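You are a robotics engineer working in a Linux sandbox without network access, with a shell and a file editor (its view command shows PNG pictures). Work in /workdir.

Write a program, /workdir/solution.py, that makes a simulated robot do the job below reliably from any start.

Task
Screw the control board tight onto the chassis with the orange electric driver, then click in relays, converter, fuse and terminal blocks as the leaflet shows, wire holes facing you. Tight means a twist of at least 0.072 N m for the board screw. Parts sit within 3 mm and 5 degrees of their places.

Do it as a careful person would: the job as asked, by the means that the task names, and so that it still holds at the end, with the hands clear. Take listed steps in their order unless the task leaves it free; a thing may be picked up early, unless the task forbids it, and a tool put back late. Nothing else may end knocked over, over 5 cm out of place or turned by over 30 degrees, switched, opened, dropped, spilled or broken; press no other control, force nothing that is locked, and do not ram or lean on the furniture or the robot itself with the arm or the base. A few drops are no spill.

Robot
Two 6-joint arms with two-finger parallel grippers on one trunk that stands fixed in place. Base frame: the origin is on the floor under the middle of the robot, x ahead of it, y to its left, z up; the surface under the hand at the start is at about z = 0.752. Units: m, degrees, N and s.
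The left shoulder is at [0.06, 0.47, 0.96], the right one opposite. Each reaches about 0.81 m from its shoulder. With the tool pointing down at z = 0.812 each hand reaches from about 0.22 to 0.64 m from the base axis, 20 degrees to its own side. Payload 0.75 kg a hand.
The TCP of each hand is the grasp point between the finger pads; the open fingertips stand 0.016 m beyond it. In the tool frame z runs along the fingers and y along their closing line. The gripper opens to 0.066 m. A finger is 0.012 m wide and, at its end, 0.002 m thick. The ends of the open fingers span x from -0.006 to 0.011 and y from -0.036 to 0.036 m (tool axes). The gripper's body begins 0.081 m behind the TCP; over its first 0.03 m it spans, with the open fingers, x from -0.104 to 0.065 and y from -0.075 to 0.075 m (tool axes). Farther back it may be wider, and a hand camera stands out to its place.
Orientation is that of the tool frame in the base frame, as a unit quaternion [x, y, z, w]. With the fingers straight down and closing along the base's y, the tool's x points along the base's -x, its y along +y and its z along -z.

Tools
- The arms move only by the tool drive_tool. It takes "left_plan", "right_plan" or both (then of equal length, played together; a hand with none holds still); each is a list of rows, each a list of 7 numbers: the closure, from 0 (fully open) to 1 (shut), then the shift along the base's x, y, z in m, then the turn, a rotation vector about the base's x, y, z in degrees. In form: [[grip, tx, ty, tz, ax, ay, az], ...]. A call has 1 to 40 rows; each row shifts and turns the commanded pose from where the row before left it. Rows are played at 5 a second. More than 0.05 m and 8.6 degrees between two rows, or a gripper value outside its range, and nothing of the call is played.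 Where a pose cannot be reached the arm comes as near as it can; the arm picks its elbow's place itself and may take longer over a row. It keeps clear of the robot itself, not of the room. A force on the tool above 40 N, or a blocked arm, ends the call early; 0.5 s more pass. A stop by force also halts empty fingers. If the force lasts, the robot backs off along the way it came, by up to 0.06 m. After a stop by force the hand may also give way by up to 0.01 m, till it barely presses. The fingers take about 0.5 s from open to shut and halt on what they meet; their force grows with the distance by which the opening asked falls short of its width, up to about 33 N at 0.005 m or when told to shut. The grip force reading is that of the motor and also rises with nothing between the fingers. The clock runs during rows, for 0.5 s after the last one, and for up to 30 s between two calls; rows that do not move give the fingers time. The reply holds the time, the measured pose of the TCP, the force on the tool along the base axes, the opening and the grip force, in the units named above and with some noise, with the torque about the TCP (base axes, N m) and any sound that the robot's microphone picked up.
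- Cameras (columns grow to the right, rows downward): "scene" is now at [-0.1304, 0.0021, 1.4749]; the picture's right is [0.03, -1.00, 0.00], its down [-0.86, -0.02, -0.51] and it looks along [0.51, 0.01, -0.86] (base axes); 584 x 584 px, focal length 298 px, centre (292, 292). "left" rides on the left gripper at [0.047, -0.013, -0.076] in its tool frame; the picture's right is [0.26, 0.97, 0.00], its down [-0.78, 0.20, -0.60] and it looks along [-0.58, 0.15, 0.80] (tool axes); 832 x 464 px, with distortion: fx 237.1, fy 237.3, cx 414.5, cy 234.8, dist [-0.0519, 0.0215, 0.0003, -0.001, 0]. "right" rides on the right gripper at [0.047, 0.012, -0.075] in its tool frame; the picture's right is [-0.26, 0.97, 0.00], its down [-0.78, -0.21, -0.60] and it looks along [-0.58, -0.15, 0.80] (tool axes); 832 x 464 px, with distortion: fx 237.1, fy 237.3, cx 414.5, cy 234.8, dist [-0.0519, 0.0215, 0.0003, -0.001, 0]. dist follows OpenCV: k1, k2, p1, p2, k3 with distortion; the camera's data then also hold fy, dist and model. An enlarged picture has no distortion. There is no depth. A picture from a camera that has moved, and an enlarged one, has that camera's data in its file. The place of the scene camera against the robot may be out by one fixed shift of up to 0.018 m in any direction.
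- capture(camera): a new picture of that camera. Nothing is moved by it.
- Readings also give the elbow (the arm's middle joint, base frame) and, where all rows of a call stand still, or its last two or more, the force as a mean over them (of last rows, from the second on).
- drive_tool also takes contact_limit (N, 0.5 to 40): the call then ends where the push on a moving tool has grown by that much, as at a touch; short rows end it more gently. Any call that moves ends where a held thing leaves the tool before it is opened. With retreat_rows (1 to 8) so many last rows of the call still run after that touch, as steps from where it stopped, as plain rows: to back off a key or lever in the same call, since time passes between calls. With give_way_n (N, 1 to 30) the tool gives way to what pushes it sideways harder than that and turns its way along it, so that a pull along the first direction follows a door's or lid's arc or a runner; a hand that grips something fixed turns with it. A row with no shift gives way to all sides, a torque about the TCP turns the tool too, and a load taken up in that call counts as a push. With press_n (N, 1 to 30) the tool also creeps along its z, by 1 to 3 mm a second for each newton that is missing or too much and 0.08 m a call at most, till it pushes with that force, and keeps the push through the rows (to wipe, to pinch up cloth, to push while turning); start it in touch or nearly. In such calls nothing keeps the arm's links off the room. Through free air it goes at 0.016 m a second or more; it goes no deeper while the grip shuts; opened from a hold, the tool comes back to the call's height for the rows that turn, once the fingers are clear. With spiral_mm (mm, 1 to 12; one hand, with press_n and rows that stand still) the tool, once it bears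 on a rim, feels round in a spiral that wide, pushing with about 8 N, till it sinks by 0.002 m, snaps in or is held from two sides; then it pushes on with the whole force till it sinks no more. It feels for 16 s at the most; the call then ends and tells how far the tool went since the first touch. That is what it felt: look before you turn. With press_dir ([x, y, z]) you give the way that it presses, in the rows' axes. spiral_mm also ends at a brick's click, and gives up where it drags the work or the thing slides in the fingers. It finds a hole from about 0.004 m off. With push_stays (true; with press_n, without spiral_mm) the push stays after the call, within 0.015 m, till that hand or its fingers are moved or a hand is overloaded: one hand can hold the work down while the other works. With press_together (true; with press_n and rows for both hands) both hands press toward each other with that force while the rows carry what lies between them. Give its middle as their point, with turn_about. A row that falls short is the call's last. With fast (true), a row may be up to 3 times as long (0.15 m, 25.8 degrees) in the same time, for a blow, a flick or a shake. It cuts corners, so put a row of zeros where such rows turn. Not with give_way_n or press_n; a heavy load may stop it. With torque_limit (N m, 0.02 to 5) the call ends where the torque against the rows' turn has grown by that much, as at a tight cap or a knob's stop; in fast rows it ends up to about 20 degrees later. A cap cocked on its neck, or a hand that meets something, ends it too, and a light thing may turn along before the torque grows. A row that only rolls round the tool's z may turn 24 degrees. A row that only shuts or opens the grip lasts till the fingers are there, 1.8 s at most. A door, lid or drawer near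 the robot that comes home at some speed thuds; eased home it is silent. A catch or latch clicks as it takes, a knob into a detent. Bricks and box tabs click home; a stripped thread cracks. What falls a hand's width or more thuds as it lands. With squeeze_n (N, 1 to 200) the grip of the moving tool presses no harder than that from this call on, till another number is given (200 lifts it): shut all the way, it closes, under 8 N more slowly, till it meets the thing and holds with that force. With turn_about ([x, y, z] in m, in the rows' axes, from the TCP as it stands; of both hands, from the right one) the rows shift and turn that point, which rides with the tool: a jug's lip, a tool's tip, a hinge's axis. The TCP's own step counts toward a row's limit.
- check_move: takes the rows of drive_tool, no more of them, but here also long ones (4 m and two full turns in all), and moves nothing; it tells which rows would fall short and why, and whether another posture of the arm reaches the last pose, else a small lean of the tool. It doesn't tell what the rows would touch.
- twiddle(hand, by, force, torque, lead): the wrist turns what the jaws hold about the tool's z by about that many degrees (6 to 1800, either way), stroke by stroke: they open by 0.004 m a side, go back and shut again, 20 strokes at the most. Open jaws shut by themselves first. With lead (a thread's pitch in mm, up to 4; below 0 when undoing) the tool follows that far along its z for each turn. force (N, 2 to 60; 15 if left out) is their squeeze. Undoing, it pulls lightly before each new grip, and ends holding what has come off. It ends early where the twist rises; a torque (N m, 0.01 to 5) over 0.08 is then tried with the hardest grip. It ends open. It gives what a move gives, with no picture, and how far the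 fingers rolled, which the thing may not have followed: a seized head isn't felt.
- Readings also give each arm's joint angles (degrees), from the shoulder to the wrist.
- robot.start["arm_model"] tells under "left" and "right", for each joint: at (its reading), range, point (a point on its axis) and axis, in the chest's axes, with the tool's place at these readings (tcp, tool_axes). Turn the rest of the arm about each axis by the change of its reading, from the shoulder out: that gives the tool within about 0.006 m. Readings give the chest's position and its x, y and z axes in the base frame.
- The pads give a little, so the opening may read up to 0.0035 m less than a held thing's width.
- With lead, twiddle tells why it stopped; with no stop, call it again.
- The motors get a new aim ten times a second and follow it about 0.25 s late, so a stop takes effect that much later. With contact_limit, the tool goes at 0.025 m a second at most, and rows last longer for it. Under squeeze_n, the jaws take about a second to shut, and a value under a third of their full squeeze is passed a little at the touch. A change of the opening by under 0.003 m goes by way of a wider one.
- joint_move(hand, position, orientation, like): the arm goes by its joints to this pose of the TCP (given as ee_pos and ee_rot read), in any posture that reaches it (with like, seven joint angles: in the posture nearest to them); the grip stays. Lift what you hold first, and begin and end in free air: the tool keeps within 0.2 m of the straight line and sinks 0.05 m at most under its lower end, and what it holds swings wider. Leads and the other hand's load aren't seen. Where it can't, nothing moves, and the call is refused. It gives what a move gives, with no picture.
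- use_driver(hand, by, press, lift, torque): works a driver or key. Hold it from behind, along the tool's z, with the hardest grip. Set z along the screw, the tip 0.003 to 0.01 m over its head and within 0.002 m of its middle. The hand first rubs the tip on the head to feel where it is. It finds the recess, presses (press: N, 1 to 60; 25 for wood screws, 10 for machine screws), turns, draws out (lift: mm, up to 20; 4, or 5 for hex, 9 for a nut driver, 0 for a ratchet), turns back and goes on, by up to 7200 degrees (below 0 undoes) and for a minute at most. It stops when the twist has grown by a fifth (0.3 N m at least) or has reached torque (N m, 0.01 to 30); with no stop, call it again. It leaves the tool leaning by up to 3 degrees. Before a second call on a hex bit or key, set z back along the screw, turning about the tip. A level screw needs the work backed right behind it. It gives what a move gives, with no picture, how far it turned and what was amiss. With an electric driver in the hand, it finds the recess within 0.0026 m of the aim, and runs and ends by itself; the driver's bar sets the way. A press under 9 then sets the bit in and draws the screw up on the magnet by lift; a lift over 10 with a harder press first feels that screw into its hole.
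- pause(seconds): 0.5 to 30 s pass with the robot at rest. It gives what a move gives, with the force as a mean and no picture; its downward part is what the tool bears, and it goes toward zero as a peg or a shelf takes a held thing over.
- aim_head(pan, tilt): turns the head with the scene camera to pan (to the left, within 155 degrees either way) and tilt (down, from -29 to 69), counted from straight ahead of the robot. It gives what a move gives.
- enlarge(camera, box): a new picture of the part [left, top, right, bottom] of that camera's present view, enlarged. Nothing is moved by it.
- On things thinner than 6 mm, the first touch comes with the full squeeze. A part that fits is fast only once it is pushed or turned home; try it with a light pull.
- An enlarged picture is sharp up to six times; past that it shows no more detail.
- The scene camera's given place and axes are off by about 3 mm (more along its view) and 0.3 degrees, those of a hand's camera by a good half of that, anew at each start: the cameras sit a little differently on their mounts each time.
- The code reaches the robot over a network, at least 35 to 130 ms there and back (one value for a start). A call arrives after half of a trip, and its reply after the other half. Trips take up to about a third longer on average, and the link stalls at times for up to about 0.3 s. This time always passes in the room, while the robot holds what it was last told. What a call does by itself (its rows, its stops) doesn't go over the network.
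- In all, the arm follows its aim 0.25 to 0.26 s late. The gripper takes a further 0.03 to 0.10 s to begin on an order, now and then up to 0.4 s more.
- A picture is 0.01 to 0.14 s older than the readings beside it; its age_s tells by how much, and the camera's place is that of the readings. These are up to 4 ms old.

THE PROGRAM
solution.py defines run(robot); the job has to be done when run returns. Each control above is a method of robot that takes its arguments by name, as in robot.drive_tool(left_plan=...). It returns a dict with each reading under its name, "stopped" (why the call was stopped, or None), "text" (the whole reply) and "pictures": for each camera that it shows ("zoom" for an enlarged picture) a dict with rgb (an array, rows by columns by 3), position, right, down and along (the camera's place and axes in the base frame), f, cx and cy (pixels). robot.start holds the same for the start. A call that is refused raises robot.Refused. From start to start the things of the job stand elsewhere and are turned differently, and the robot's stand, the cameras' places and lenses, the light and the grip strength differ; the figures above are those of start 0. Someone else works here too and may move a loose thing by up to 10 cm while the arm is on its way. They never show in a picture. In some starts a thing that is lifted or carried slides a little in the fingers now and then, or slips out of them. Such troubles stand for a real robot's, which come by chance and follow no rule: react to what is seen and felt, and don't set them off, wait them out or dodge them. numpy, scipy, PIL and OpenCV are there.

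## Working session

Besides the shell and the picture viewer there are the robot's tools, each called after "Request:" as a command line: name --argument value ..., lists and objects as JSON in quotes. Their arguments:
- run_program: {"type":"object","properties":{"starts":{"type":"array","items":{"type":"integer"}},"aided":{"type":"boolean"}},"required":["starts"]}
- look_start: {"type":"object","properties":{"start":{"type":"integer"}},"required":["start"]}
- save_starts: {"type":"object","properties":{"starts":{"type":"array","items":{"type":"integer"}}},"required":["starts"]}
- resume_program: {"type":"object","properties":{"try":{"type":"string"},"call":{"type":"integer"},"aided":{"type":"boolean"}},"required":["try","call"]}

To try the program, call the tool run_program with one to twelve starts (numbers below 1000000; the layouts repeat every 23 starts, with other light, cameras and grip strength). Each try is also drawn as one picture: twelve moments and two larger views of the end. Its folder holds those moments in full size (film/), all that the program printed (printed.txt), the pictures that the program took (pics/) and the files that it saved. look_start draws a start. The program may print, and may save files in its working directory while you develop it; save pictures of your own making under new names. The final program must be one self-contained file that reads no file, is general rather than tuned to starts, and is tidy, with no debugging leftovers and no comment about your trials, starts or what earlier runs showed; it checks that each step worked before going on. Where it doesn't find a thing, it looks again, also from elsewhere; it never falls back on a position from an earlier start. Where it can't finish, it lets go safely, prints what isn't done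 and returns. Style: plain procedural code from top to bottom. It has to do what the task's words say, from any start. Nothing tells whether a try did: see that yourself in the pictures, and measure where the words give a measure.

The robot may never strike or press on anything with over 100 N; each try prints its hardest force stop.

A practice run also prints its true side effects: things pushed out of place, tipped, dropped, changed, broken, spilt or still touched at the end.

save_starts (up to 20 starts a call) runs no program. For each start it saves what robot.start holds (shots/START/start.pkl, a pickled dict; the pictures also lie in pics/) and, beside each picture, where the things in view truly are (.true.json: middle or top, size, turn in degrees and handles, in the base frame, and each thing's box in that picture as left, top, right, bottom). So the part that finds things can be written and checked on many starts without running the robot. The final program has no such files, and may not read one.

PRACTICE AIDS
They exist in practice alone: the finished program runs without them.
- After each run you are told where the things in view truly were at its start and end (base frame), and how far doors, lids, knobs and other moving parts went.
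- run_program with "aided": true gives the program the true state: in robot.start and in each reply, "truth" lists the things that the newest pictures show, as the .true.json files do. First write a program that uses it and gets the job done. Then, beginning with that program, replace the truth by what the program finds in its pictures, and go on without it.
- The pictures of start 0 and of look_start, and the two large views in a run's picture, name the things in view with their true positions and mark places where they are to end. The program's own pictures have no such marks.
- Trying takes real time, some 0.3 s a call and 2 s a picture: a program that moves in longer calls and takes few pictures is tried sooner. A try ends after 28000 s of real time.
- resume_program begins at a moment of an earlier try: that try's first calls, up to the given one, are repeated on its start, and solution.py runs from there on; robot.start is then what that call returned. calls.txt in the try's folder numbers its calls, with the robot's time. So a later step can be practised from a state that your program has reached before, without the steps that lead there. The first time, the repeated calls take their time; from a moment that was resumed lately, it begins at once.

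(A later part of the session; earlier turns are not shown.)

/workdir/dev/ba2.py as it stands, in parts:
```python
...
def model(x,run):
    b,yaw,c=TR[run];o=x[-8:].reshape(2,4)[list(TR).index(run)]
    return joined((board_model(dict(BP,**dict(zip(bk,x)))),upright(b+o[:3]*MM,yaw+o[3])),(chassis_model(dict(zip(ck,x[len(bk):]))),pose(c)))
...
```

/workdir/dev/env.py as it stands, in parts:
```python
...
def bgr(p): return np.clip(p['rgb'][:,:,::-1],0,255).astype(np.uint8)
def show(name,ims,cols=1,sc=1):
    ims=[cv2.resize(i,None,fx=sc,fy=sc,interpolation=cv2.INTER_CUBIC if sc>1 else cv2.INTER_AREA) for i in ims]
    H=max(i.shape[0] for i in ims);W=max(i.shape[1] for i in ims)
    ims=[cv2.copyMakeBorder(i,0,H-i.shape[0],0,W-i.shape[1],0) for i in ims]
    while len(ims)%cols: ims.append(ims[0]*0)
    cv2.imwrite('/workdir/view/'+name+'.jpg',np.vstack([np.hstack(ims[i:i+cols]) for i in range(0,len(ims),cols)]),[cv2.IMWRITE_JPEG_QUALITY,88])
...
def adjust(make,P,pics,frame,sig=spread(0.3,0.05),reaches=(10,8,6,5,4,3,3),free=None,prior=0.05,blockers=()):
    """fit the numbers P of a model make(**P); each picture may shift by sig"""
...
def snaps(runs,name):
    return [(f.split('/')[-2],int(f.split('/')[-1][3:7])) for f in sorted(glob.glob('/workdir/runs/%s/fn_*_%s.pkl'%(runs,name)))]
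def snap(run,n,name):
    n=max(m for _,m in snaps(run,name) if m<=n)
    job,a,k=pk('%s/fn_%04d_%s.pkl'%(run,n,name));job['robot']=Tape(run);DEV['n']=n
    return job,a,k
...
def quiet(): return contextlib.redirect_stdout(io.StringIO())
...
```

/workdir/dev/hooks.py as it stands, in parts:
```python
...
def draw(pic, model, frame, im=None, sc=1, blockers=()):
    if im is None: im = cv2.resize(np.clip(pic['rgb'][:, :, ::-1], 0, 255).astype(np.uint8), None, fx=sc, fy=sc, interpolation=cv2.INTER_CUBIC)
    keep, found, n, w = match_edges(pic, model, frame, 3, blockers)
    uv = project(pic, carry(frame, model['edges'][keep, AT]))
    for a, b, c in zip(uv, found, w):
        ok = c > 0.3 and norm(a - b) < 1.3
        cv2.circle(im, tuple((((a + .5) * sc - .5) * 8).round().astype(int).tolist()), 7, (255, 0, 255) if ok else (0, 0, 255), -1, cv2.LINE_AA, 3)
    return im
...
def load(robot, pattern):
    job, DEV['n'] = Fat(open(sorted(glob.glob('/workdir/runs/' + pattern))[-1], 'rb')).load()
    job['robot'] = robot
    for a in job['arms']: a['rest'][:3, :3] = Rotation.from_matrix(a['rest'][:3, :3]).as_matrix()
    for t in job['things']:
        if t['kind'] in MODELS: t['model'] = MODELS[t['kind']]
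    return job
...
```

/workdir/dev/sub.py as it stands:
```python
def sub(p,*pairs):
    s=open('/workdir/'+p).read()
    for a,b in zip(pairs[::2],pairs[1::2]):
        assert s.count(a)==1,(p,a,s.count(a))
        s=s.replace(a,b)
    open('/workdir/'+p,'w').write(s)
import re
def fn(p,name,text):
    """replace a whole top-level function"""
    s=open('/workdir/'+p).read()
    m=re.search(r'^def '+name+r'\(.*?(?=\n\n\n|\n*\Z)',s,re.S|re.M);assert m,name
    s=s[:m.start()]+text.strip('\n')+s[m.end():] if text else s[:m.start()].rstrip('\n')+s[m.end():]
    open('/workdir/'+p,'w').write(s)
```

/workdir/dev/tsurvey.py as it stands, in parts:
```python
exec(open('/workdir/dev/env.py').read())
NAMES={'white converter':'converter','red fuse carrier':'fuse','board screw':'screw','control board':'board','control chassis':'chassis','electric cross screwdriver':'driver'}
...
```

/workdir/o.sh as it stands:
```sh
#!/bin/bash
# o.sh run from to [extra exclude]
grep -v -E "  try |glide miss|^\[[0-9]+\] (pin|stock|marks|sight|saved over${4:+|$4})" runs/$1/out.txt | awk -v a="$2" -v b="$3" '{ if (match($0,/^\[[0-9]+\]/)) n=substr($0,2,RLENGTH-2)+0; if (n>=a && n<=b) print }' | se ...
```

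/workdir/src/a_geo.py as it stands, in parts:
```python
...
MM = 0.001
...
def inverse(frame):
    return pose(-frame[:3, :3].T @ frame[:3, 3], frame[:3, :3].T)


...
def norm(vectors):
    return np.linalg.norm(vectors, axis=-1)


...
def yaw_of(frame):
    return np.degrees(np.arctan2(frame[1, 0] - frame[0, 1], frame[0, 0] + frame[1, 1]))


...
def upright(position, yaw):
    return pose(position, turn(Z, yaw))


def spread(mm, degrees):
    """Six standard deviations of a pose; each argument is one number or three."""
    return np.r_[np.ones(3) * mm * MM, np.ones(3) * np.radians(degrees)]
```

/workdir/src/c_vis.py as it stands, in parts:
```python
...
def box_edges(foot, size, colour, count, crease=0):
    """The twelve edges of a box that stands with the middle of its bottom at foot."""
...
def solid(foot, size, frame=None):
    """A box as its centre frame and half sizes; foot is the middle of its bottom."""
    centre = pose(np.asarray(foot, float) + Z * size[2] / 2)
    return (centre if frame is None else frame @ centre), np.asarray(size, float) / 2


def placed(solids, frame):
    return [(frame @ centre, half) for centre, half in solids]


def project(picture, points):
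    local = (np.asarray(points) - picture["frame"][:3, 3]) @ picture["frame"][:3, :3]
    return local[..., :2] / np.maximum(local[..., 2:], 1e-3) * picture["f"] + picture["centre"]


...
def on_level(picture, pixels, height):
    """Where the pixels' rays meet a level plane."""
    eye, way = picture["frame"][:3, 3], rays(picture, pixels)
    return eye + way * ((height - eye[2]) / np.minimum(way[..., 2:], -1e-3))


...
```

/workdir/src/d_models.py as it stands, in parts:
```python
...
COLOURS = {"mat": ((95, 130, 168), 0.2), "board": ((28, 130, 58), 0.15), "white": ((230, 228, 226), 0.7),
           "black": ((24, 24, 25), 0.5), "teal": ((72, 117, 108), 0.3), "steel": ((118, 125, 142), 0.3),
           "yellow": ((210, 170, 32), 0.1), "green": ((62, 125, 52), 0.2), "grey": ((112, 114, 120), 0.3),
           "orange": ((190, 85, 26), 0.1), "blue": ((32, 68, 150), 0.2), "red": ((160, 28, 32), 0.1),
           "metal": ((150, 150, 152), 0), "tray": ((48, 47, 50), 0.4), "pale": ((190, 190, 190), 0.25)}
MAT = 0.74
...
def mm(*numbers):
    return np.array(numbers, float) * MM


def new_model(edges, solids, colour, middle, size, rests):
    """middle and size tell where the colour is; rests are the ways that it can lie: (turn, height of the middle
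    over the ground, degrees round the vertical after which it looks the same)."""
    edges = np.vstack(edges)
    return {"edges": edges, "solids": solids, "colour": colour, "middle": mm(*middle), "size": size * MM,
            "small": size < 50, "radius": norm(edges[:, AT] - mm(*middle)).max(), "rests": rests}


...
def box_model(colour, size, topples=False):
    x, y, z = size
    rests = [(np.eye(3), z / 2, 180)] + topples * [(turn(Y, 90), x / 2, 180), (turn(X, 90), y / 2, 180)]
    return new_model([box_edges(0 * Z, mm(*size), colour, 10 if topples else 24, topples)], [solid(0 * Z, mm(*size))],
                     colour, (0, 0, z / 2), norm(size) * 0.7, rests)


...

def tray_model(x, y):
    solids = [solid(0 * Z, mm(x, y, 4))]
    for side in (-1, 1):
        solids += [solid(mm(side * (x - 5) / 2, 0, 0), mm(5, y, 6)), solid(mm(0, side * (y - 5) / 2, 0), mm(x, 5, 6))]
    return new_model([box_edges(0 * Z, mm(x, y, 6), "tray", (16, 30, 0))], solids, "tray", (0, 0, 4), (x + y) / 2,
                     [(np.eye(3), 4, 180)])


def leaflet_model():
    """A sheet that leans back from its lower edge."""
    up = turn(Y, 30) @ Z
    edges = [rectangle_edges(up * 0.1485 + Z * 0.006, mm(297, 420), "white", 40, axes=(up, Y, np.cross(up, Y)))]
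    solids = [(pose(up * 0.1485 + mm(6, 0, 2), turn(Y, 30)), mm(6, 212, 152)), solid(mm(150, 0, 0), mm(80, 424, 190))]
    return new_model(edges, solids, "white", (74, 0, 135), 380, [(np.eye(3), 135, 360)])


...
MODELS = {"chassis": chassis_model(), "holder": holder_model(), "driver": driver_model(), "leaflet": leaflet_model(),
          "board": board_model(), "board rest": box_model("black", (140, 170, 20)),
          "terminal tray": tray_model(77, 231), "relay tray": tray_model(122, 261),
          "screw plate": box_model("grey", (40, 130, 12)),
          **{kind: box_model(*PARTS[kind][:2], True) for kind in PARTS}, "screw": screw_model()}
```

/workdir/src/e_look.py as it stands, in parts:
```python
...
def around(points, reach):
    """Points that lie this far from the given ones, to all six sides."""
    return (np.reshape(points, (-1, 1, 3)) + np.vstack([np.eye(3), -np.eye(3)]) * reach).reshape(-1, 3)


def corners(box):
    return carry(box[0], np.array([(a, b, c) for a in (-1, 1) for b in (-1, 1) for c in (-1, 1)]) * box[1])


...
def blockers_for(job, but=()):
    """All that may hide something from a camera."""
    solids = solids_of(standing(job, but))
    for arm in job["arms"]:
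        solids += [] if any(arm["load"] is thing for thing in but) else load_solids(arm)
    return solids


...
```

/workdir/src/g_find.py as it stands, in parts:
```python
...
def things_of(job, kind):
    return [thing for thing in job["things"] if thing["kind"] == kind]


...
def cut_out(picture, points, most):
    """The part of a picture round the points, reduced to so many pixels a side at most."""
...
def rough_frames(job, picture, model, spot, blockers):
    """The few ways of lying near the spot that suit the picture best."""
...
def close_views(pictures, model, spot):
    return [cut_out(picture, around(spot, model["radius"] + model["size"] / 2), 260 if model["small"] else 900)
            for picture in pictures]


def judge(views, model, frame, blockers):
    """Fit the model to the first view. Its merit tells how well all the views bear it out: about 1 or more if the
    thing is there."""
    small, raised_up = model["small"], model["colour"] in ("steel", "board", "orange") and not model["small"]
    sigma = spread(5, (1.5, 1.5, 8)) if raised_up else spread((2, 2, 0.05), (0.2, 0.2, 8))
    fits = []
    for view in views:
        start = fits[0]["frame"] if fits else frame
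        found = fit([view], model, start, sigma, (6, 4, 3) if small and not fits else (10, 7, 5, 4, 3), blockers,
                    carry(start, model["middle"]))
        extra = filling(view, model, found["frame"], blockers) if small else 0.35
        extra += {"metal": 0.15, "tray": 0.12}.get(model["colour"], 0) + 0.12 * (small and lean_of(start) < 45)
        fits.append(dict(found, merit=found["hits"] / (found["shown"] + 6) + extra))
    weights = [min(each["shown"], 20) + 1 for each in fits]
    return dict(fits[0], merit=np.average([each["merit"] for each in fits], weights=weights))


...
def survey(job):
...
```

```bash
cd /workdir; python3 - <<'E'
exec(open('dev/env.py').read())
job,a,k=snap('026_start57',6,'survey')
keep={}
ts=take_stock
def take_stock(job,p): keep['p']=p; ts(job,p)
with quiet(): survey(job)
p=keep['p'];M=MODELS['relay tray'];t=things_of(job,'relay tray')[0];t['frame']=None
bl=blockers_for(job)
spot=np.array([.54,.46,.744])
rough=cut_out(p,around(spot,M['radius']+M['size']/2),260)
for f in rough_frames(job,rough,M,spot,bl): 
    r=judge(close_views([p],M,spot),M,f,bl);print(f[:3,3],yaw_of(f),r['hits'],r['shown'],r['merit'])
C=on_level(p,np.array([[400,353],[603,368],[570,447],[353,427]])/.6,MAT+.006);print(C,norm(np.diff(C,axis=0)))
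E
```

```text
[0.56 0.47 0.74] -5.768086123080146 43 88 0.9274468085106383
[0.56 0.47 0.74] -5.795206808280101 42 88 0.9168085106382978
[0.48 0.41 0.74] 83.57657724625962 24 45 0.9405882352941175
[0.52 0.5  0.74] -71.68738866534407 2 58 0.50125
[[0.63 0.59 0.75]
 [0.6  0.34 0.75]
 [0.48 0.35 0.75]
 [0.51 0.6  0.75]] [0.26 0.13 0.26]
```

```bash
cd /workdir; cat > /tmp/t.py <<'E'
exec(open('dev/env.py').read())
job,a,k=snap('026_start57',6,'survey')
keep={}
ts=take_stock
def take_stock(job,p): keep['p']=p; ts(job,p)
with quiet(): survey(job)
p=keep['p'];M=MODELS['relay tray'];t=things_of(job,'relay tray')[0];t['frame']=None
bl=blockers_for(job)
spot=np.array([.54,.46,.744])
rough=cut_out(p,around(spot,M['radius']+M['size']/2),260)
f=rough_frames(job,rough,M,spot,bl)[0]
v=close_views([p],M,spot);r=judge(v,M,f,bl)
s=cut_out(p,around(np.array([.597,0,.75]),.025),900)
show('a',[draw(v[0],M,r['frame'],None,2,bl),cv2.resize(bgr(s),None,fx=5,fy=5,interpolation=cv2.INTER_CUBIC)],2,0.7)
E
python3 /tmp/t.py
```

```text
(no output)
```

View /workdir/view/a.jpg

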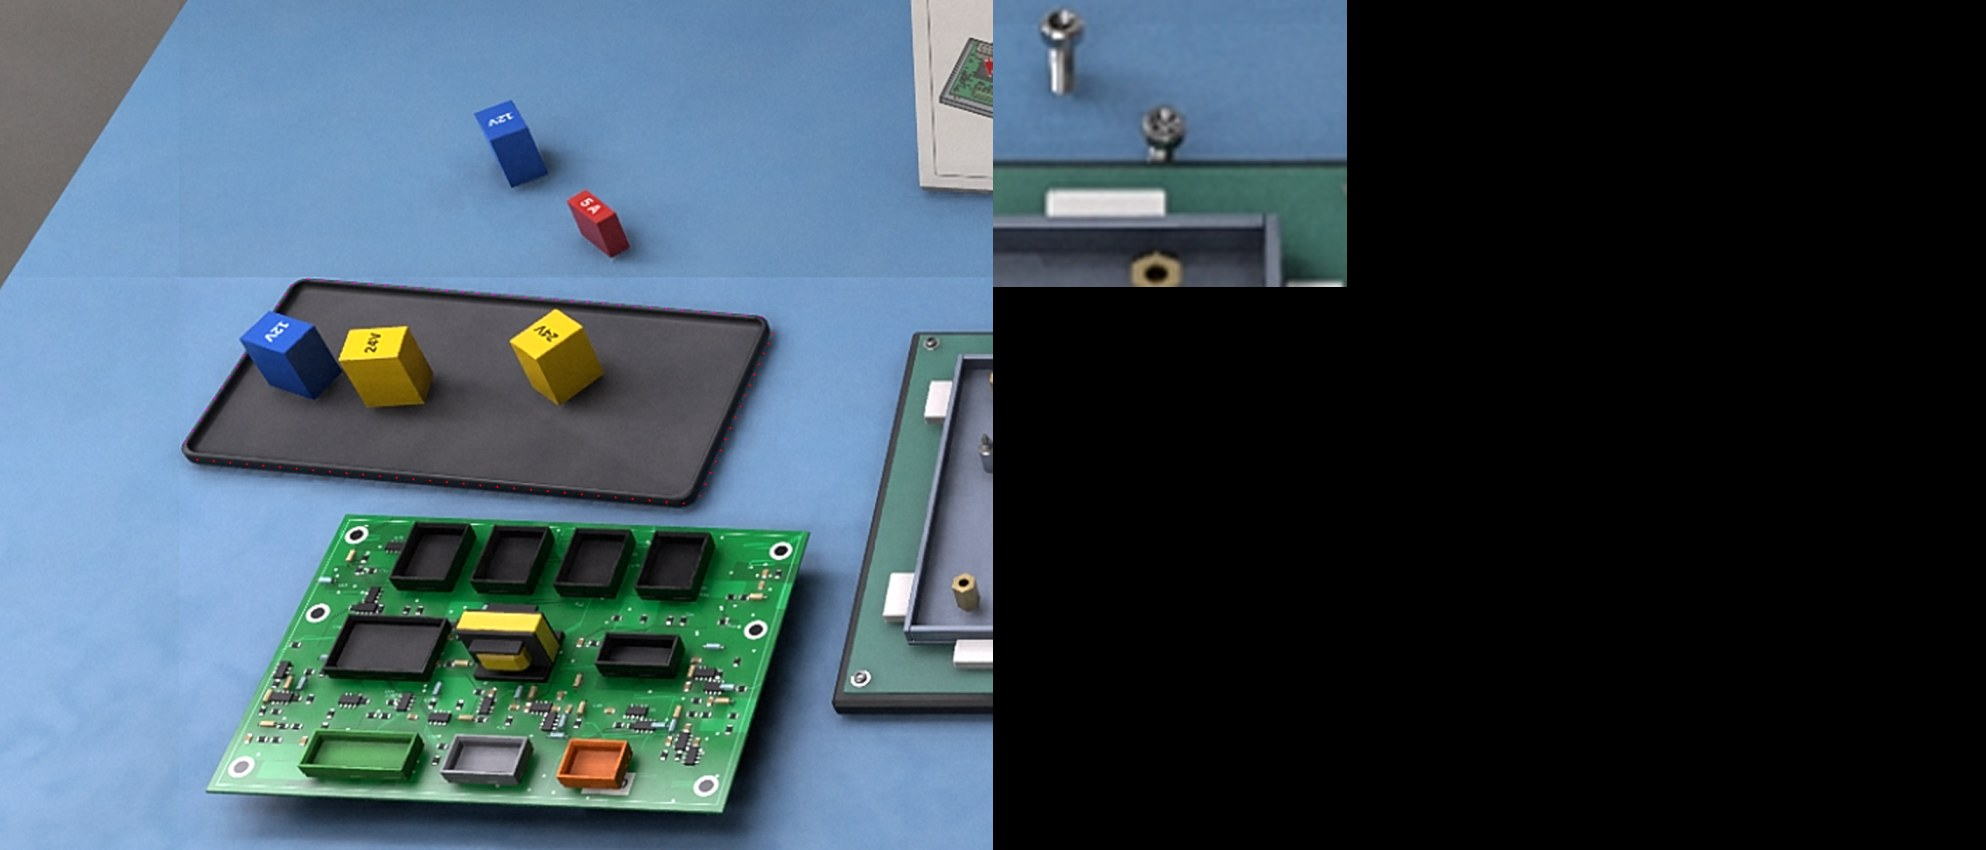

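```bash
cd /workdir; python3 - <<'E'
import sys; sys.path.insert(0,'dev')
from sub import *
sub('src/d_models.py','''"pale": ((190, 190, 190), 0.25)}''','''"pale": ((190, 190, 190), 0.25),
           "paper": ((212, 209, 205), 0.2)}''','''return new_model(edges, solids, "white", (74, 0, 135)''','''return new_model(edges, solids, "paper", (74, 0, 135)''')
E
cat > /tmp/t.py <<'E'
exec(open('dev/env.py').read())
D=[]
ts=take_stock
def take_stock(job,p): keep['p']=p; ts(job,p)
for run in sorted({r for r,n in snaps('02[56]*','survey')}):
    keep={}
    job,a,k=snap(run,6,'survey')
    with quiet(): survey(job)
    d={}
    for kind in ('relay tray','terminal tray','board rest','screw plate','holder'):
        t=things_of(job,kind)[0]
        F=t['frame']
        if kind=='relay tray' and run.endswith('57'): F=upright([.557,.472,MAT],-5.8)
        d[kind]=(close_views([keep['p']],t['model'],F[:3,3])[0],F)
    print(run,things_of(job,'leaflet')[0]['frame'] is not None)
    D.append(d)
pickle.dump(D,open('/tmp/D.pkl','wb'))
for kind,P in (('relay tray',dict(x=125,y=260,z0=3,z1=9)),('terminal tray',dict(x=80,y=230,z0=3,z1=9))):
    mk=lambda x,y,z0,z1:{'edges':box_edges(Z*z0*MM,mm(x,y,z1-z0),'tray',(16,30,0))}
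    adjust(mk,P,[d[kind][0] for d in D],[d[kind][1] for d in D],spread((8,8,.05),(.1,.1,3)),free=['x','y','z0'])
E
python3 /tmp/t.py
```

```text
025_start46 True
025_start49 True
025_start52 True
025_start55 True
026_start47 True
026_start50 True
026_start51 True
026_start52 True
026_start53 True
026_start54 True
026_start57 True
026_start61 True
{'x': 127.54, 'y': 259.83, 'z0': 6.14} [0.67 0.58 0.59 0.84 0.86 0.68 0.93 0.57 0.67 0.71 0.58 0.86]
{'x': 78.08, 'y': 230.85, 'z0': 6.38} [0.98 0.98 0.92 0.96 0.77 0.98 0.97 0.91 0.99 0.98 0.98 0.96]
```

```bash
cd /workdir; cat > /tmp/t.py <<'E'
exec(open('dev/env.py').read())
D=pickle.load(open('/tmp/D.pkl','rb'))
COLOURS['rim']=((35,35,37),0.15)
for col in ('black','rim'):
  for kind,P in (('relay tray',dict(x=125,y=260,z0=3,z1=9)),('terminal tray',dict(x=80,y=230,z0=3,z1=9))):
    mk=lambda x,y,z0,z1:{'edges':box_edges(Z*z0*MM,mm(x,y,z1-z0),col,(16,30,0))}
    P,T=adjust(mk,P,[d[kind][0] for d in D],[d[kind][1] for d in D],spread((8,8,.05),(.1,.1,3)),free=['x','y','z0'])
for kind,P,col in (('holder',dict(x=70,y=190,z=70),'black'),('screw plate',dict(x=40,y=130,z=12),'grey')):
    mk=lambda x,y,z:{'edges':box_edges(Z*0,mm(x,y,z),col,24)}
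    adjust(mk,P,[d[kind][0] for d in D],[d[kind][1] for d in D],spread((8,8,.05),(.1,.1,3)))
E
python3 /tmp/t.py
```

```text
{'x': 126.57, 'y': 259.53, 'z0': 5.13} [0.96 0.93 0.83 0.93 0.97 0.97 0.99 0.83 0.95 0.95 0.93 0.95]
{'x': 80.67, 'y': 230.08, 'z0': 3.66} [0.96 0.96 0.95 0.98 0.92 0.93 0.96 0.95 0.98 0.92 0.98 0.92]
{'x': 126.6, 'y': 259.46, 'z0': 4.98} [0.85 0.71 0.76 0.92 0.93 0.93 0.97 0.77 0.91 0.85 0.72 0.91]
{'x': 80.67, 'y': 230.09, 'z0': 3.66} [0.96 0.96 0.9  0.99 0.79 0.93 0.96 0.91 0.98 0.92 0.98 0.91]
{'x': 70.08, 'y': 190.4, 'z': 69.96} [0.97 0.89 0.93 0.93 0.95 0.97 0.91 0.93 0.9  0.96 0.74 0.91]
{'x': 39.97, 'y': 129.82, 'z': 12.95} [0.91 0.96 0.99 1.   1.   0.51 0.98 0.99 0.97 0.9  0.99 0.95]
```

```bash
cd /workdir; python3 - <<'E'
import sys; sys.path.insert(0,'dev')
from sub import *
fn('src/d_models.py','tray_model','''
def tray_model(x, y):
    solids = [solid(0 * Z, mm(x, y, 4))]
    for side in (-1, 1):
        solids += [solid(mm(side * (x - 5) / 2, 0, 0), mm(5, y, 8)), solid(mm(0, side * (y - 5) / 2, 0), mm(x, 5, 8))]
    rim = box_edges(mm(0, 0, 4.3), mm(x, y, 4.7), "black", (16, 30, 0))
    return new_model([rim], solids, "tray", (0, 0, 4), (x + y) / 2, [(np.eye(3), 4, 180)])
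''')
sub('src/d_models.py','tray_model(77, 231)','tray_model(80.5, 230)','tray_model(122, 261)','tray_model(126, 260)')
sub('src/g_find.py','''{"metal": 0.15, "tray": 0.12}.get(model["colour"], 0) + 0.12''','''0.15 * (model["colour"] == "metal") + 0.12''')
E
ls runs/025_start46/survey* runs/025_start52/survey*; cat > /tmp/t.py <<'E'
exec(open('dev/env.py').read())
ts=take_stock
def take_stock(job,p): keep['p']=p; ts(job,p)
ims=[]
for run in ('025_start46','025_start52'):
    keep={}
    n=snaps(run,'survey')[1][1]
    job,a,k=snap(run,n,'survey');t=things_of(job,'board rest')[0];F=t['frame'].copy()
    with quiet(): survey(job)
    v=close_views([keep['p']],t['model'],F[:3,3])[0]
    print(F[:3,3],yaw_of(F),t['frame'][:3,3],yaw_of(t['frame']))
    mk=lambda x,y,z:{'edges':box_edges(Z*0,mm(x,y,z),'black',24)}
    P,T=adjust(mk,dict(x=140,y=170,z=20),[v],[F],spread((8,8,.05),(.1,.1,3)),reaches=(30,25,20,15,10,8,6,4,3))
    print(T[0][:3,3],yaw_of(T[0]))
    ims.append(draw(v,mk(**P),T[0]))
show('a',ims,2,0.8)
E
python3 /tmp/t.py
```

```text
runs/025_start46/survey_0017.jpg
runs/025_start46/survey_0420.jpg
runs/025_start46/survey_0782.jpg
runs/025_start52/survey_0015.jpg
runs/025_start52/survey_0386.jpg
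runs/025_start52/survey_0453.jpg
[0.38 0.23 0.74] 3.6223105362774164 [0.38 0.23 0.74] 3.6223105362774164
{'x': 175.36, 'y': 159.61, 'z': 5.8} [0.63]
[0.41 0.24 0.74] 3.693259114682261
[0.47 0.23 0.74] -7.602572365893882 [0.47 0.23 0.74] -7.602572365893882
{'x': 169.94, 'y': 159.61, 'z': 5.16} [0.68]
[0.49 0.23 0.74] -7.542947723916706
```

View /workdir/view/a.jpg

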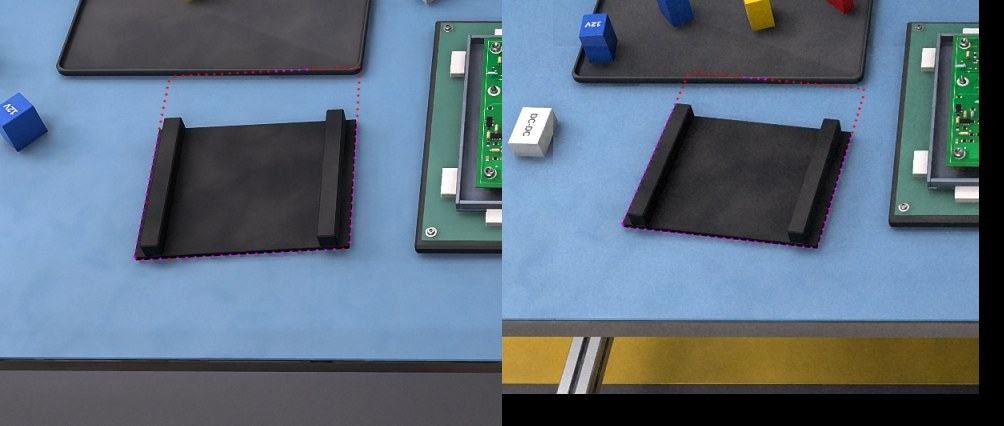

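```bash
cd /workdir; cat > /tmp/t.py <<'E'
exec(open('dev/env.py').read())
ts=take_stock
def take_stock(job,p): keep['p']=p; ts(job,p)
ims=[];V=[];Fs=[]
for run in ('025_start46','025_start52'):
    keep={}
    n=snaps(run,'survey')[1][1]
    job,a,k=snap(run,n,'survey');t=things_of(job,'board rest')[0];F=t['frame'].copy()
    with quiet(): survey(job)
    V.append(close_views([keep['p']],t['model'],F[:3,3])[0]);Fs.append(F)
def mk(x,y,z,l,w,d):
    B=[(0*Z,mm(x,y,z))]+[(mm(0,s*d,z),mm(l,w,20-z)) for s in(-1,1)]
    return {'edges':np.vstack([box_edges(*B[0],'black',(24,24,0))]),'solids':[solid(*b) for b in B]}
P,T=adjust(mk,dict(x=120,y=160,z=4,l=120,w=12,d=68),V,Fs,spread((8,8,.05),(.1,.1,3)),reaches=(15,10,8,6,4,3),free=['x','y','z'])
for F,t in zip(Fs,T): print((inverse(F)@t)[:3,3]*1000,yaw_of(inverse(F)@t))
for v,t in zip(V,T):
    im=draw(v,mk(**P),t,None,2)
    for b in placed(mk(**P)['solids'],t)[1:]:
        for c in project(v,corners(b)): cv2.circle(im,tuple((c*2).astype(int).tolist()),2,(0,255,0),-1)
    ims.append(im[200:800,200:1100])
show('a',ims,2,0.7)
E
python3 /tmp/t.py
```

```text
{'x': 121.73, 'y': 160.97, 'z': 2.21} [0.96 0.97]
[0.78 0.38 0.  ] 0.06972037786940014
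[ 0.66  0.46 -0.  ] 0.019805970410297743
```

View /workdir/view/a.jpg

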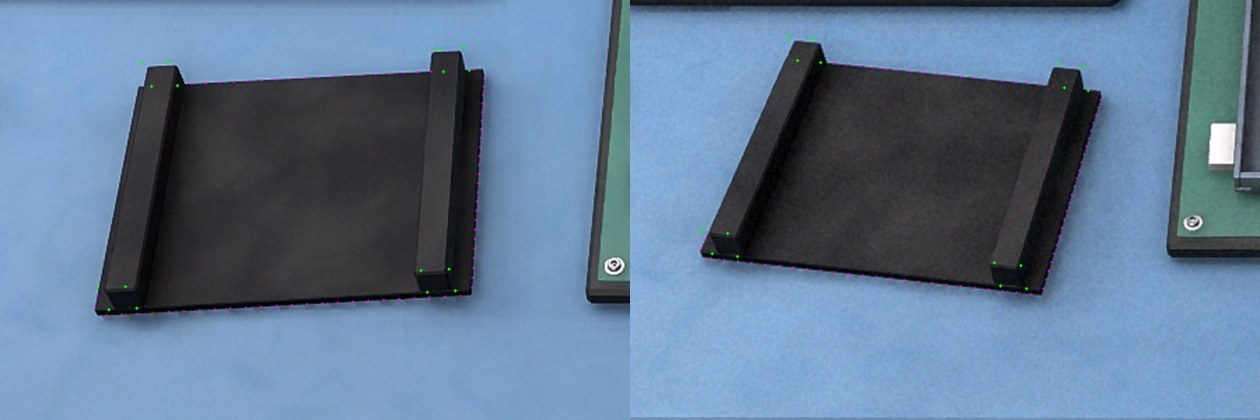

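```bash
cd /workdir; python3 - <<'E'
import sys; sys.path.insert(0,'dev')
from sub import *
sub('src/d_models.py','''def leaflet_model():''','''def rest_model():
    """A plate with two rails, on which the board waits."""
    solids = [solid(0 * Z, mm(121, 161, 3))] + [solid(mm(0, y, 0), mm(118, 12, 20)) for y in (-66, 66)]
    return new_model([box_edges(0 * Z, mm(121, 161, 3), "black", (24, 24, 0))], solids, "black", (0, 0, 3), 140,
                     [(np.eye(3), 3, 180)])


def leaflet_model():''','box_model("black", (140, 170, 20))','rest_model()')
E
grep -E "^While|STEP|#" runs/025_start46/out.txt | cut -c1-170 | grep -v "snaps in" | head -70
```

```text
[0] STEP 0 find the things
[17] STEP 1 calibrate the right hand
[27] STEP 2 calibrate the left hand
[38] STEP 3 fetch out what is hard to reach
[38] STEP 4 seat the board
[70] STEP 5 set a screw at (63, 100)
[99] STEP 6 set a screw at (-63, 100)
[128] STEP 7 set a screw at (63, -100)
[155] STEP 8 set a screw at (-63, -100)
[191] STEP 9 tighten the screw at (-63, -100)
[248] STEP 10 tighten the screw at (63, -100)
[278] STEP 11 tighten the screw at (-63, 100)
[324] STEP 12 tighten the screw at (63, 100)
[376] STEP 13 put the driver back
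While trying to put the driver back: the driver doesn't go down its holder
[449] STEP 14 click in the blue relay at (48.3, 56.3)
   # 469 drive_tool {'heard': 'snap'}
[476] STEP 15 click in the yellow relay at (48.3, 19)
   # 493 drive_tool {'heard': 'snap'}
[500] STEP 16 click in the yellow relay at (48.3, -19)
   # 518 drive_tool {'heard': 'snap'}
[525] STEP 17 click in the blue relay at (48.3, -56.3)
   # 568 drive_tool {'heard': 'snap'}
[575] STEP 18 click in the converter at (-1.8, 58.1)
   # 597 drive_tool {'heard': 'snap'}
[604] STEP 19 click in the fuse at (-1.8, -55.3)
   # 630 drive_tool {'heard': 'snap'}
[637] STEP 20 click in the green terminal block at (-57, 48)
   # 663 drive_tool {'heard': 'snap'}
[670] STEP 21 click in the grey terminal block at (-57, -6)
   # 695 drive_tool {'heard': 'snap'}
[702] STEP 22 click in the orange terminal block at (-57, -52.2)
While trying to click in the orange terminal block at (-57, -52.2): the orange terminal block doesn't click in
   # 805 drive_tool {'heard': 'snap'}
```

```bash
cd /workdir; grep -E "^While|#" runs/025_start52/out.txt | cut -c1-200 | grep -v "snaps in" | head -30; ./o.sh 025_start52 425 460 "opening|push|stir" | head -30
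```

```text
   # 332 drive_tool {'stopped': 'stopped in row 5 (right hand): the arm was blocked; the commanded pose is now the measured one', 'stopped in row 5 (right hand)': 'the arm was blocked; the commanded p
While trying to put the driver back: the right arm was stopped on its way
   # 336 drive_tool {'stopped': 'stopped in row 6 (right hand): the arm was blocked; the commanded pose is now the measured one', 'stopped in row 6 (right hand)': 'the arm was blocked; the commanded p
While trying to put the driver back: the right arm was stopped on its way
   # 341 drive_tool {'stopped': 'stopped in row 6 (right hand): the arm was blocked; the commanded pose is now the measured one', 'stopped in row 6 (right hand)': 'the arm was blocked; the commanded p
While trying to put the driver back: the right arm was stopped on its way
   # 345 drive_tool {'stopped': 'stopped in row 7 (right hand): the arm was blocked; the commanded pose is now the measured one', 'stopped in row 7 (right hand)': 'the arm was blocked; the commanded p
While trying to put the driver back: the right arm was stopped on its way
   # 350 drive_tool {'stopped': 'stopped in row 6 (right hand): the arm was blocked; the commanded pose is now the measured one', 'stopped in row 6 (right hand)': 'the arm was blocked; the commanded p
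While trying to put the driver back: the right arm was stopped on its way
   # 431 drive_tool {'heard': 'snap'}
While trying to click in the yellow relay at (48.3, 19): the yellow relay isn't where it was seen
   # 477 drive_tool {'heard': 'snap'}
   # 520 drive_tool {'heard': 'snap'}
   # 563 drive_tool {'heard': 'snap'}
   # 592 drive_tool {'heard': 'snap'}
   # 638 drive_tool {'heard': 'snap'}
   # 667 drive_tool {'heard': 'snap'}
   # 698 drive_tool {'heard': 'snap'}
   # 726 drive_tool {'heard': 'snap'}
[429] load 68 0.883 [-0.86 0.1 -0.55 -0.74 0.89 -0.04] tip [-0.65 0.26 -0.85]
 # 431 drive_tool {'heard': 'snap'}
[438] seated blue relay 83 0.965 [0.04 0.25 0.17 -0.34 -0.35 0.15]
[438] saved step15 t=577 cpu=54
[438] STEP 15 click in the yellow relay at (48.3, 19)
[438] plan yellow relay [0.38 -0.03 0.76] right cost 2.14 pitch 37.5 width 0.021 skew 0 stop None
[443] close yellow relay 0 70 0.12 [0. 0. -0. -0. -0. 0.]
[443] other 0 0
While trying to click in the yellow relay at (48.3, 19): the yellow relay isn't where it was seen
[443] saved trouble t=586 cpu=55
[453] found yellow relay [383.46 -93.3 757.5 ] 102 0.1 74 0.892 1.76
[453] plan yellow relay [0.38 -0.09 0.76] right cost 2.11 pitch 44.9 width 0.021 skew 0 stop None
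[457] close yellow relay 46 46 1.44 [-0.13 0.35 -0.54 -0.24 0.28 -0.08]
[459] near 117 0.914 0.88 [-0.04 -0.03 0.02 -0.08 -0.08 -0. ]
```

```bash
cd /workdir; ./o.sh 025_start46 191 420 "push|found" | awk '/drive /{printf "%s%s/%s ", (d?"":"  drive " $1 " "), $3, $NF; d=1; next} {if(d)print ""; d=0; print}' | cut -c1-330
```

```text
[191] seated screw 65 0.73 [-0.24 0.11 -0.26 -0.56 -0.12 0.03]
[191] ring False
[191] ring False
[191] ring False
[191] saved step09 t=260 cpu=36
[191] STEP 9 tighten the screw at (-63, -100)
[191] driver plan right 2.77 [0. 0. 0.2] 45 [np.float64(0.4), np.float64(0.3), np.float64(0.3), np.float64(0.3)]
[195] close driver 123 131 1.24 [-0.05 -0.02 -0.67 0.49 0.37 0.8 ]
[197] near 243 0.946 0.952 [-0.09 -0.14 0.13 0.15 -0.03 0.47]
[200] opening 41.6 42 [-0.17 0.54 0.23 -0.14 -0.11 0.35]
[206] load 361 0.799 [-0.09 -0.04 0.77 0.4 0.83 1.19] tip [1.88 1.86 -1.23]
[211] load 385 0.841 [0. -0.12 -0.41 0.25 -0.07 0.34] tip [-0.17 0.11 -0.24]
[213] tip 233 0.795 [0.47 0.08 0.08]
  drive [217] -0.566/-0.07] -0.723/0.02] -0.889/0.02] -0.866/-0.04] -1.01/-0.05] -0.996/-0.05] -0.818/-0.01] 
[227] load 357 0.797 [-0.25 -0.45 -0.05 0.17 3.23 -0.46] tip [7.26 -2. -8.13]
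[230] tip 239 0.824 [0.27 -0.61 -0.08]
  drive [233] 5.69/0.07] 5.19/0.02] 4.72/0.06] 3.92/-0.03] 3.46/-0.08] 3.08/-0.04] 2.54/0.07] 2.02/-0.04] 1.55/0.06] 0.216/0.05] 1.03/-0.06] 0.321/0.08] 0.0929/0.17] 0.0586/0.28] 1.02/-0.06] 
The screw at (-63, -100) is tight: it twists back with 0.25 N m.
[248] saved step10 t=329 cpu=43
[248] STEP 10 tighten the screw at (63, -100)
[255] load 338 0.86 [-0.06 0.32 -0.61 -0.02 0.5 -0.49] tip [1.04 -0.9 -1.89]
[260] load 344 0.878 [-0.08 0.05 -0.13 -0.08 0.02 -0.11] tip [-0.03 -0.05 -0.19]
[262] tip 197 0.824 [0.41 0.15 0.03]
  drive [267] 5.48/-0.03] 5.16/-0.02] 4.77/-0.04] 4.19/-0.01] 3.55/-0.02] 3.07/0.05] 2.17/-0.04] 1.5/-0.01] 0.947/0.1] 0.856/0.31] 1.45/0.04] 
The screw at (63, -100) is tight: it twists back with 0.31 N m.
[278] saved step11 t=362 cpu=45
[278] STEP 11 tighten the screw at (-63, 100)
[286] load 321 0.779 [-0.45 -0.06 0.33 -1.03 -0.43 -0.14] tip [-1.41 1.86 1.46]
[291] load 323 0.769 [0.01 -0.01 -0.07 0.1 0.15 -0.03] tip [0.35 -0.32 -0.46]
[293] tip 149 0.671 [0.66 -0.08 0.03]
  drive [297] 4.97/0.0] 4.27/-0.02] 3.8/0.0] 3.27/0.04] 2.66/0.0] 2.34/0.06] 1.53/-0.01] 1.04/-0.01] 0.596/-0.02] 1.28/0.1] 1.23/0.07] 0.638/-0.01] 1.02/-0.07] 0.838/0.08] 
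[314] load 340 0.813 [-0.84 0.23 -0.58 -0.79 0.03 -0.58] tip [-0.78 0.5 -0.66]
[317] tip 150 0.721 [-0.05 -0.63 -0.02]
  drive [321] 0.756/0.37] 0.684/0.07] 0.603/0.36] 
The screw at (-63, 100) is tight: it twists back with 0.3 N m.
[324] saved step12 t=418 cpu=48
[324] STEP 12 tighten the screw at (63, 100)
[331] load 380 0.922 [0. 0.51 -0.41 -0.85 0.22 -0.42] tip [0.5 1.31 -0.98]
[336] load 387 0.915 [-0.19 -0.05 0.03 0.06 -0.05 0.01] tip [-0.3 -0.17 0.16]
[338] tip 254 0.867 [0.25 -0.22 0.45]
  drive [343] 5/0.02] 4.28/0.02] 3.77/0.01] 3.54/0.0] 3.02/0.02] 2.57/0.02] 2/0.04] 1.78/-0.01] 1.1/0.03] 0.633/-0.01] 0.505/0.08] 0.283/0.09] 0.706/0.03] 0.7/0.04] 0.461/0.08] 0.555/0.0] 
[362] load 384 0.908 [-0.5 0.51 -1.18 -0.7 -0.36 -0.65] tip [-1.29 0.39 -0.27]
[365] tip 258 0.878 [-0.67 -0.76 0.71]
  drive [370] 1.37/0.03] 1.17/0.04] 1.49/0.03] 1.38/-0.01] 0.681/0.34] 1.18/0.0] 
The screw at (63, 100) is tight: it twists back with 0.31 N m.
[376] saved step13 t=480 cpu=51
[376] STEP 13 put the driver back
[380] load 240 0.86 [0.52 0.56 -1.18 0.28 0.09 0.18] tip [0.72 0.41 -1.4 ]
[384] load 240 0.863 [0.09 0.1 -0.07 -0.01 0.04 -0.04] tip [0.17 0.01 -0.17]
[387] dab 0 [0. 0.] [3.51 -0.39 -3.5 ]
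[388] deeper [2.81 0.05 -5.57]
While trying to put the driver back: the driver doesn't go down its holder
[389] saved trouble t=495 cpu=52
[394] load 236 0.864 [-0.08 0.02 0.07 -0.1 1.34 0.45] tip [2.81 1.38 -3.4 ]
[398] load 230 0.836 [0.11 -0.03 0.18 -0.07 0.02 0.03] tip [0.16 0.21 0.12]
[400] dab 0 [0. 0.] [0.95 1.2 -3.31]
[401] deeper [1.45 0.44 -5.87]
[407] seated driver 287 0.963 [-0.64 0.28 -0.47 -0.7 -0.91 -0.19]
[420] driver plan right 0.885 [0. 0. 0.17] 45 [np.float64(0.4)]
```

```bash
cd /workdir; ./o.sh 025_start46 702 812 "found" | cut -c1-130; ls runs/025_start46/sk_07[123]*
```

```text
[702] seated grey terminal block 109 0.901 [-0.02 -0.27 0.14 -0.49 -0.13 0.13]
[702] saved step22 t=917 cpu=76
[702] STEP 22 click in the orange terminal block at (-57, -52.2)
[702] plan orange terminal block [0.59 -0.2 0.75] right cost 0.513 pitch 15.1 width 0.02 skew 0 stop None
[706] close orange terminal block 47 47 1.67 [-0.82 1.27 -1.39 -0.36 -0.24 -2.34]
[708] near 88 0.917 1 [0.68 0.25 -1.15 0.09 -0.87 0.69]
[712] opening 18.5 20 [-3.92 -0.31 -2.3 0.02 -0.28 -0.05]
[721] load 42 0.792 [0.29 -0.33 -1.83 -1.08 1.32 -0.37] tip [0.58 -0.09 -1.84]
[725] push 6 [0.1 -0.19 -2.2 -0.19 -0.19 -0.17] [-1.9 -2.2 9.8]
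[725] stir 0 0 [0.09 -0.19 -4.68]
[726] push 11 [0.24 0.02 1.48 -0.19 -0.03 0.02] [-3.8 -4.9 19.7]
[727] push 14 [0.37 0.03 1.44 -0.01 -0.32 -0.25] [-2.4 -1.5 23.6]
[728] push 19 [0.41 0.05 1.45 -0.16 0.11 -0.18] [-3.2 -3.3 25.6]
[729] push 24 [0.49 0.1 1.33 0.1 -0.23 -0.26] [-1.4 -2.1 31.7]
[730] push 2 [0.6 0.66 1.9 -0.3 0.09 -0. ] [-4.4 -5.9 8.8]
[734] load 40 0.769 [-0.19 -0.2 -0.22 -1.01 -0.31 -0.05] tip [-0.25 -0.01 -0.21]
[738] push 6 [-0.01 -0.36 -1.66 -0.16 -0.21 0.04] [-1.6 -0.3 8.2]
[738] stir 0 0 [-0. -0.36 -4.15]
[739] push 11 [0.21 -0.15 1.89 -0.2 -0.02 0.08] [-3.7 -3.7 18.9]
[740] push 14 [0.31 -0.03 1.94 -0.01 -0.13 -0.08] [-2.4 -3.4 19.6]
[741] push 19 [0.32 -0.05 1.84 0.02 -0.03 -0.1 ] [-0.3 -2.1 25.3]
[742] push 24 [0.39 -0.08 1.77 0.16 -0.23 -0.2 ] [-1.6 -1.6 32.3]
[743] push 2 [0.57 0.52 2.12 -0.2 0.11 -0.01] [-4.3 -5.6 8.6]
[747] load 42 0.857 [0.24 -0.12 -0.32 -0.56 -0.51 0.5 ] tip [0.15 -0.02 -0.32]
[749] push 6 [-0.31 -0.3 -1.42 -0.07 -0.26 -0.07] [-0.2 0.7 9.5]
[749] stir 0 0 [-0.32 -0.3 -3.91]
[750] push 11 [-0.1 0.01 2.17 -0.17 -0.05 0.06] [-4.7 -6.2 18.1]
[751] push 14 [0.03 0.11 2.11 0.19 -0.35 -0.25] [-3. -3.2 22. ]
[752] push 19 [0.43 0.25 2.07 -0.07 0.14 -0.06] [-3.3 -4.1 25.1]
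[753] push 24 [0.4 0.17 1.99 0.28 -0.42 -0.58] [0.7 0.4 30.4]
[754] push 2 [0.4 0.53 2.34 -0.15 -0.05 -0.19] [-3.7 -5.4 6.4]
[758] load 39 0.796 [0.02 0.03 0.51 -0.12 0.55 -0.71] tip [0.12 0.05 0.5 ]
While trying to click in the orange terminal block at (-57, -52.2): the orange terminal block doesn't click in
[758] saved trouble t=1017 cpu=79
[761] load 30 0.968 [-0.27 0.04 0.44 0.24 0.48 -0.38] tip [-0.18 -0.01 0.44]
[767] load 31 1 [-0.51 -0.13 1.3 0.24 0.11 0.05] tip [-0.49 -0.17 1.3 ]
[768] push 0.8 [2.33 0.78 0.57 0.21 -0.69 -0.25] [0.7 0.6 2.9]
[782] plan orange terminal block [0.29 0.04 0.75] right cost 0.216 pitch 0.719 width 0.02 skew 0 stop None
[786] close orange terminal block 39 39 1.51 [0.49 -0.71 -0.55 -0.27 0.12 -1.55]
[788] near 95 0.95 1 [0.02 -0.04 -0.68 -0.76 0.78 0.4 ]
[790] opening 18.5 20 [-0.26 0.57 -0.55 0.1 0.15 -0.07]
[799] load 61 0.813 [0.49 -0.27 -3.78 -0.52 -0.7 -0.19] tip [0.31 -0.13 -3.78]
[803] load 56 0.747 [0.05 0.12 -0.3 0.2 0.08 -0.05] tip [0.07 0.08 -0.3 ]
 # 805 drive_tool {'heard': 'snap'}
[805] push 6 [-0.33 0.08 -2.55 0.26 -0.21 -0.06] [1.2 0.4 7.5]
[805] stir 0 0 [-0.33 0.08 -5.06]
[806] push 11 [-0.22 0.17 1.23 -0.19 0.22 0.05] [-1.8 -2.3 16.8]
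[807] push 2 [-0.13 0.26 1.15 -0.01 0.11 0.03] [-3. -2.4 13.6]
[812] seated orange terminal block 121 0.896 [-0.02 -0. 0.23 -0.47 -0.38 -0.17]
[812] saved step23 t=1082 cpu=83
runs/025_start46/sk_0716_282.jpg
runs/025_start46/sk_0718_283.jpg
runs/025_start46/sk_0721_284.jpg
runs/025_start46/sk_0721_285.jpg
runs/025_start46/sk_0721_286.jpg
runs/025_start46/sk_0734_287.jpg
runs/025_start46/sk_0734_288.jpg
runs/025_start46/sk_0734_289.jpg
```

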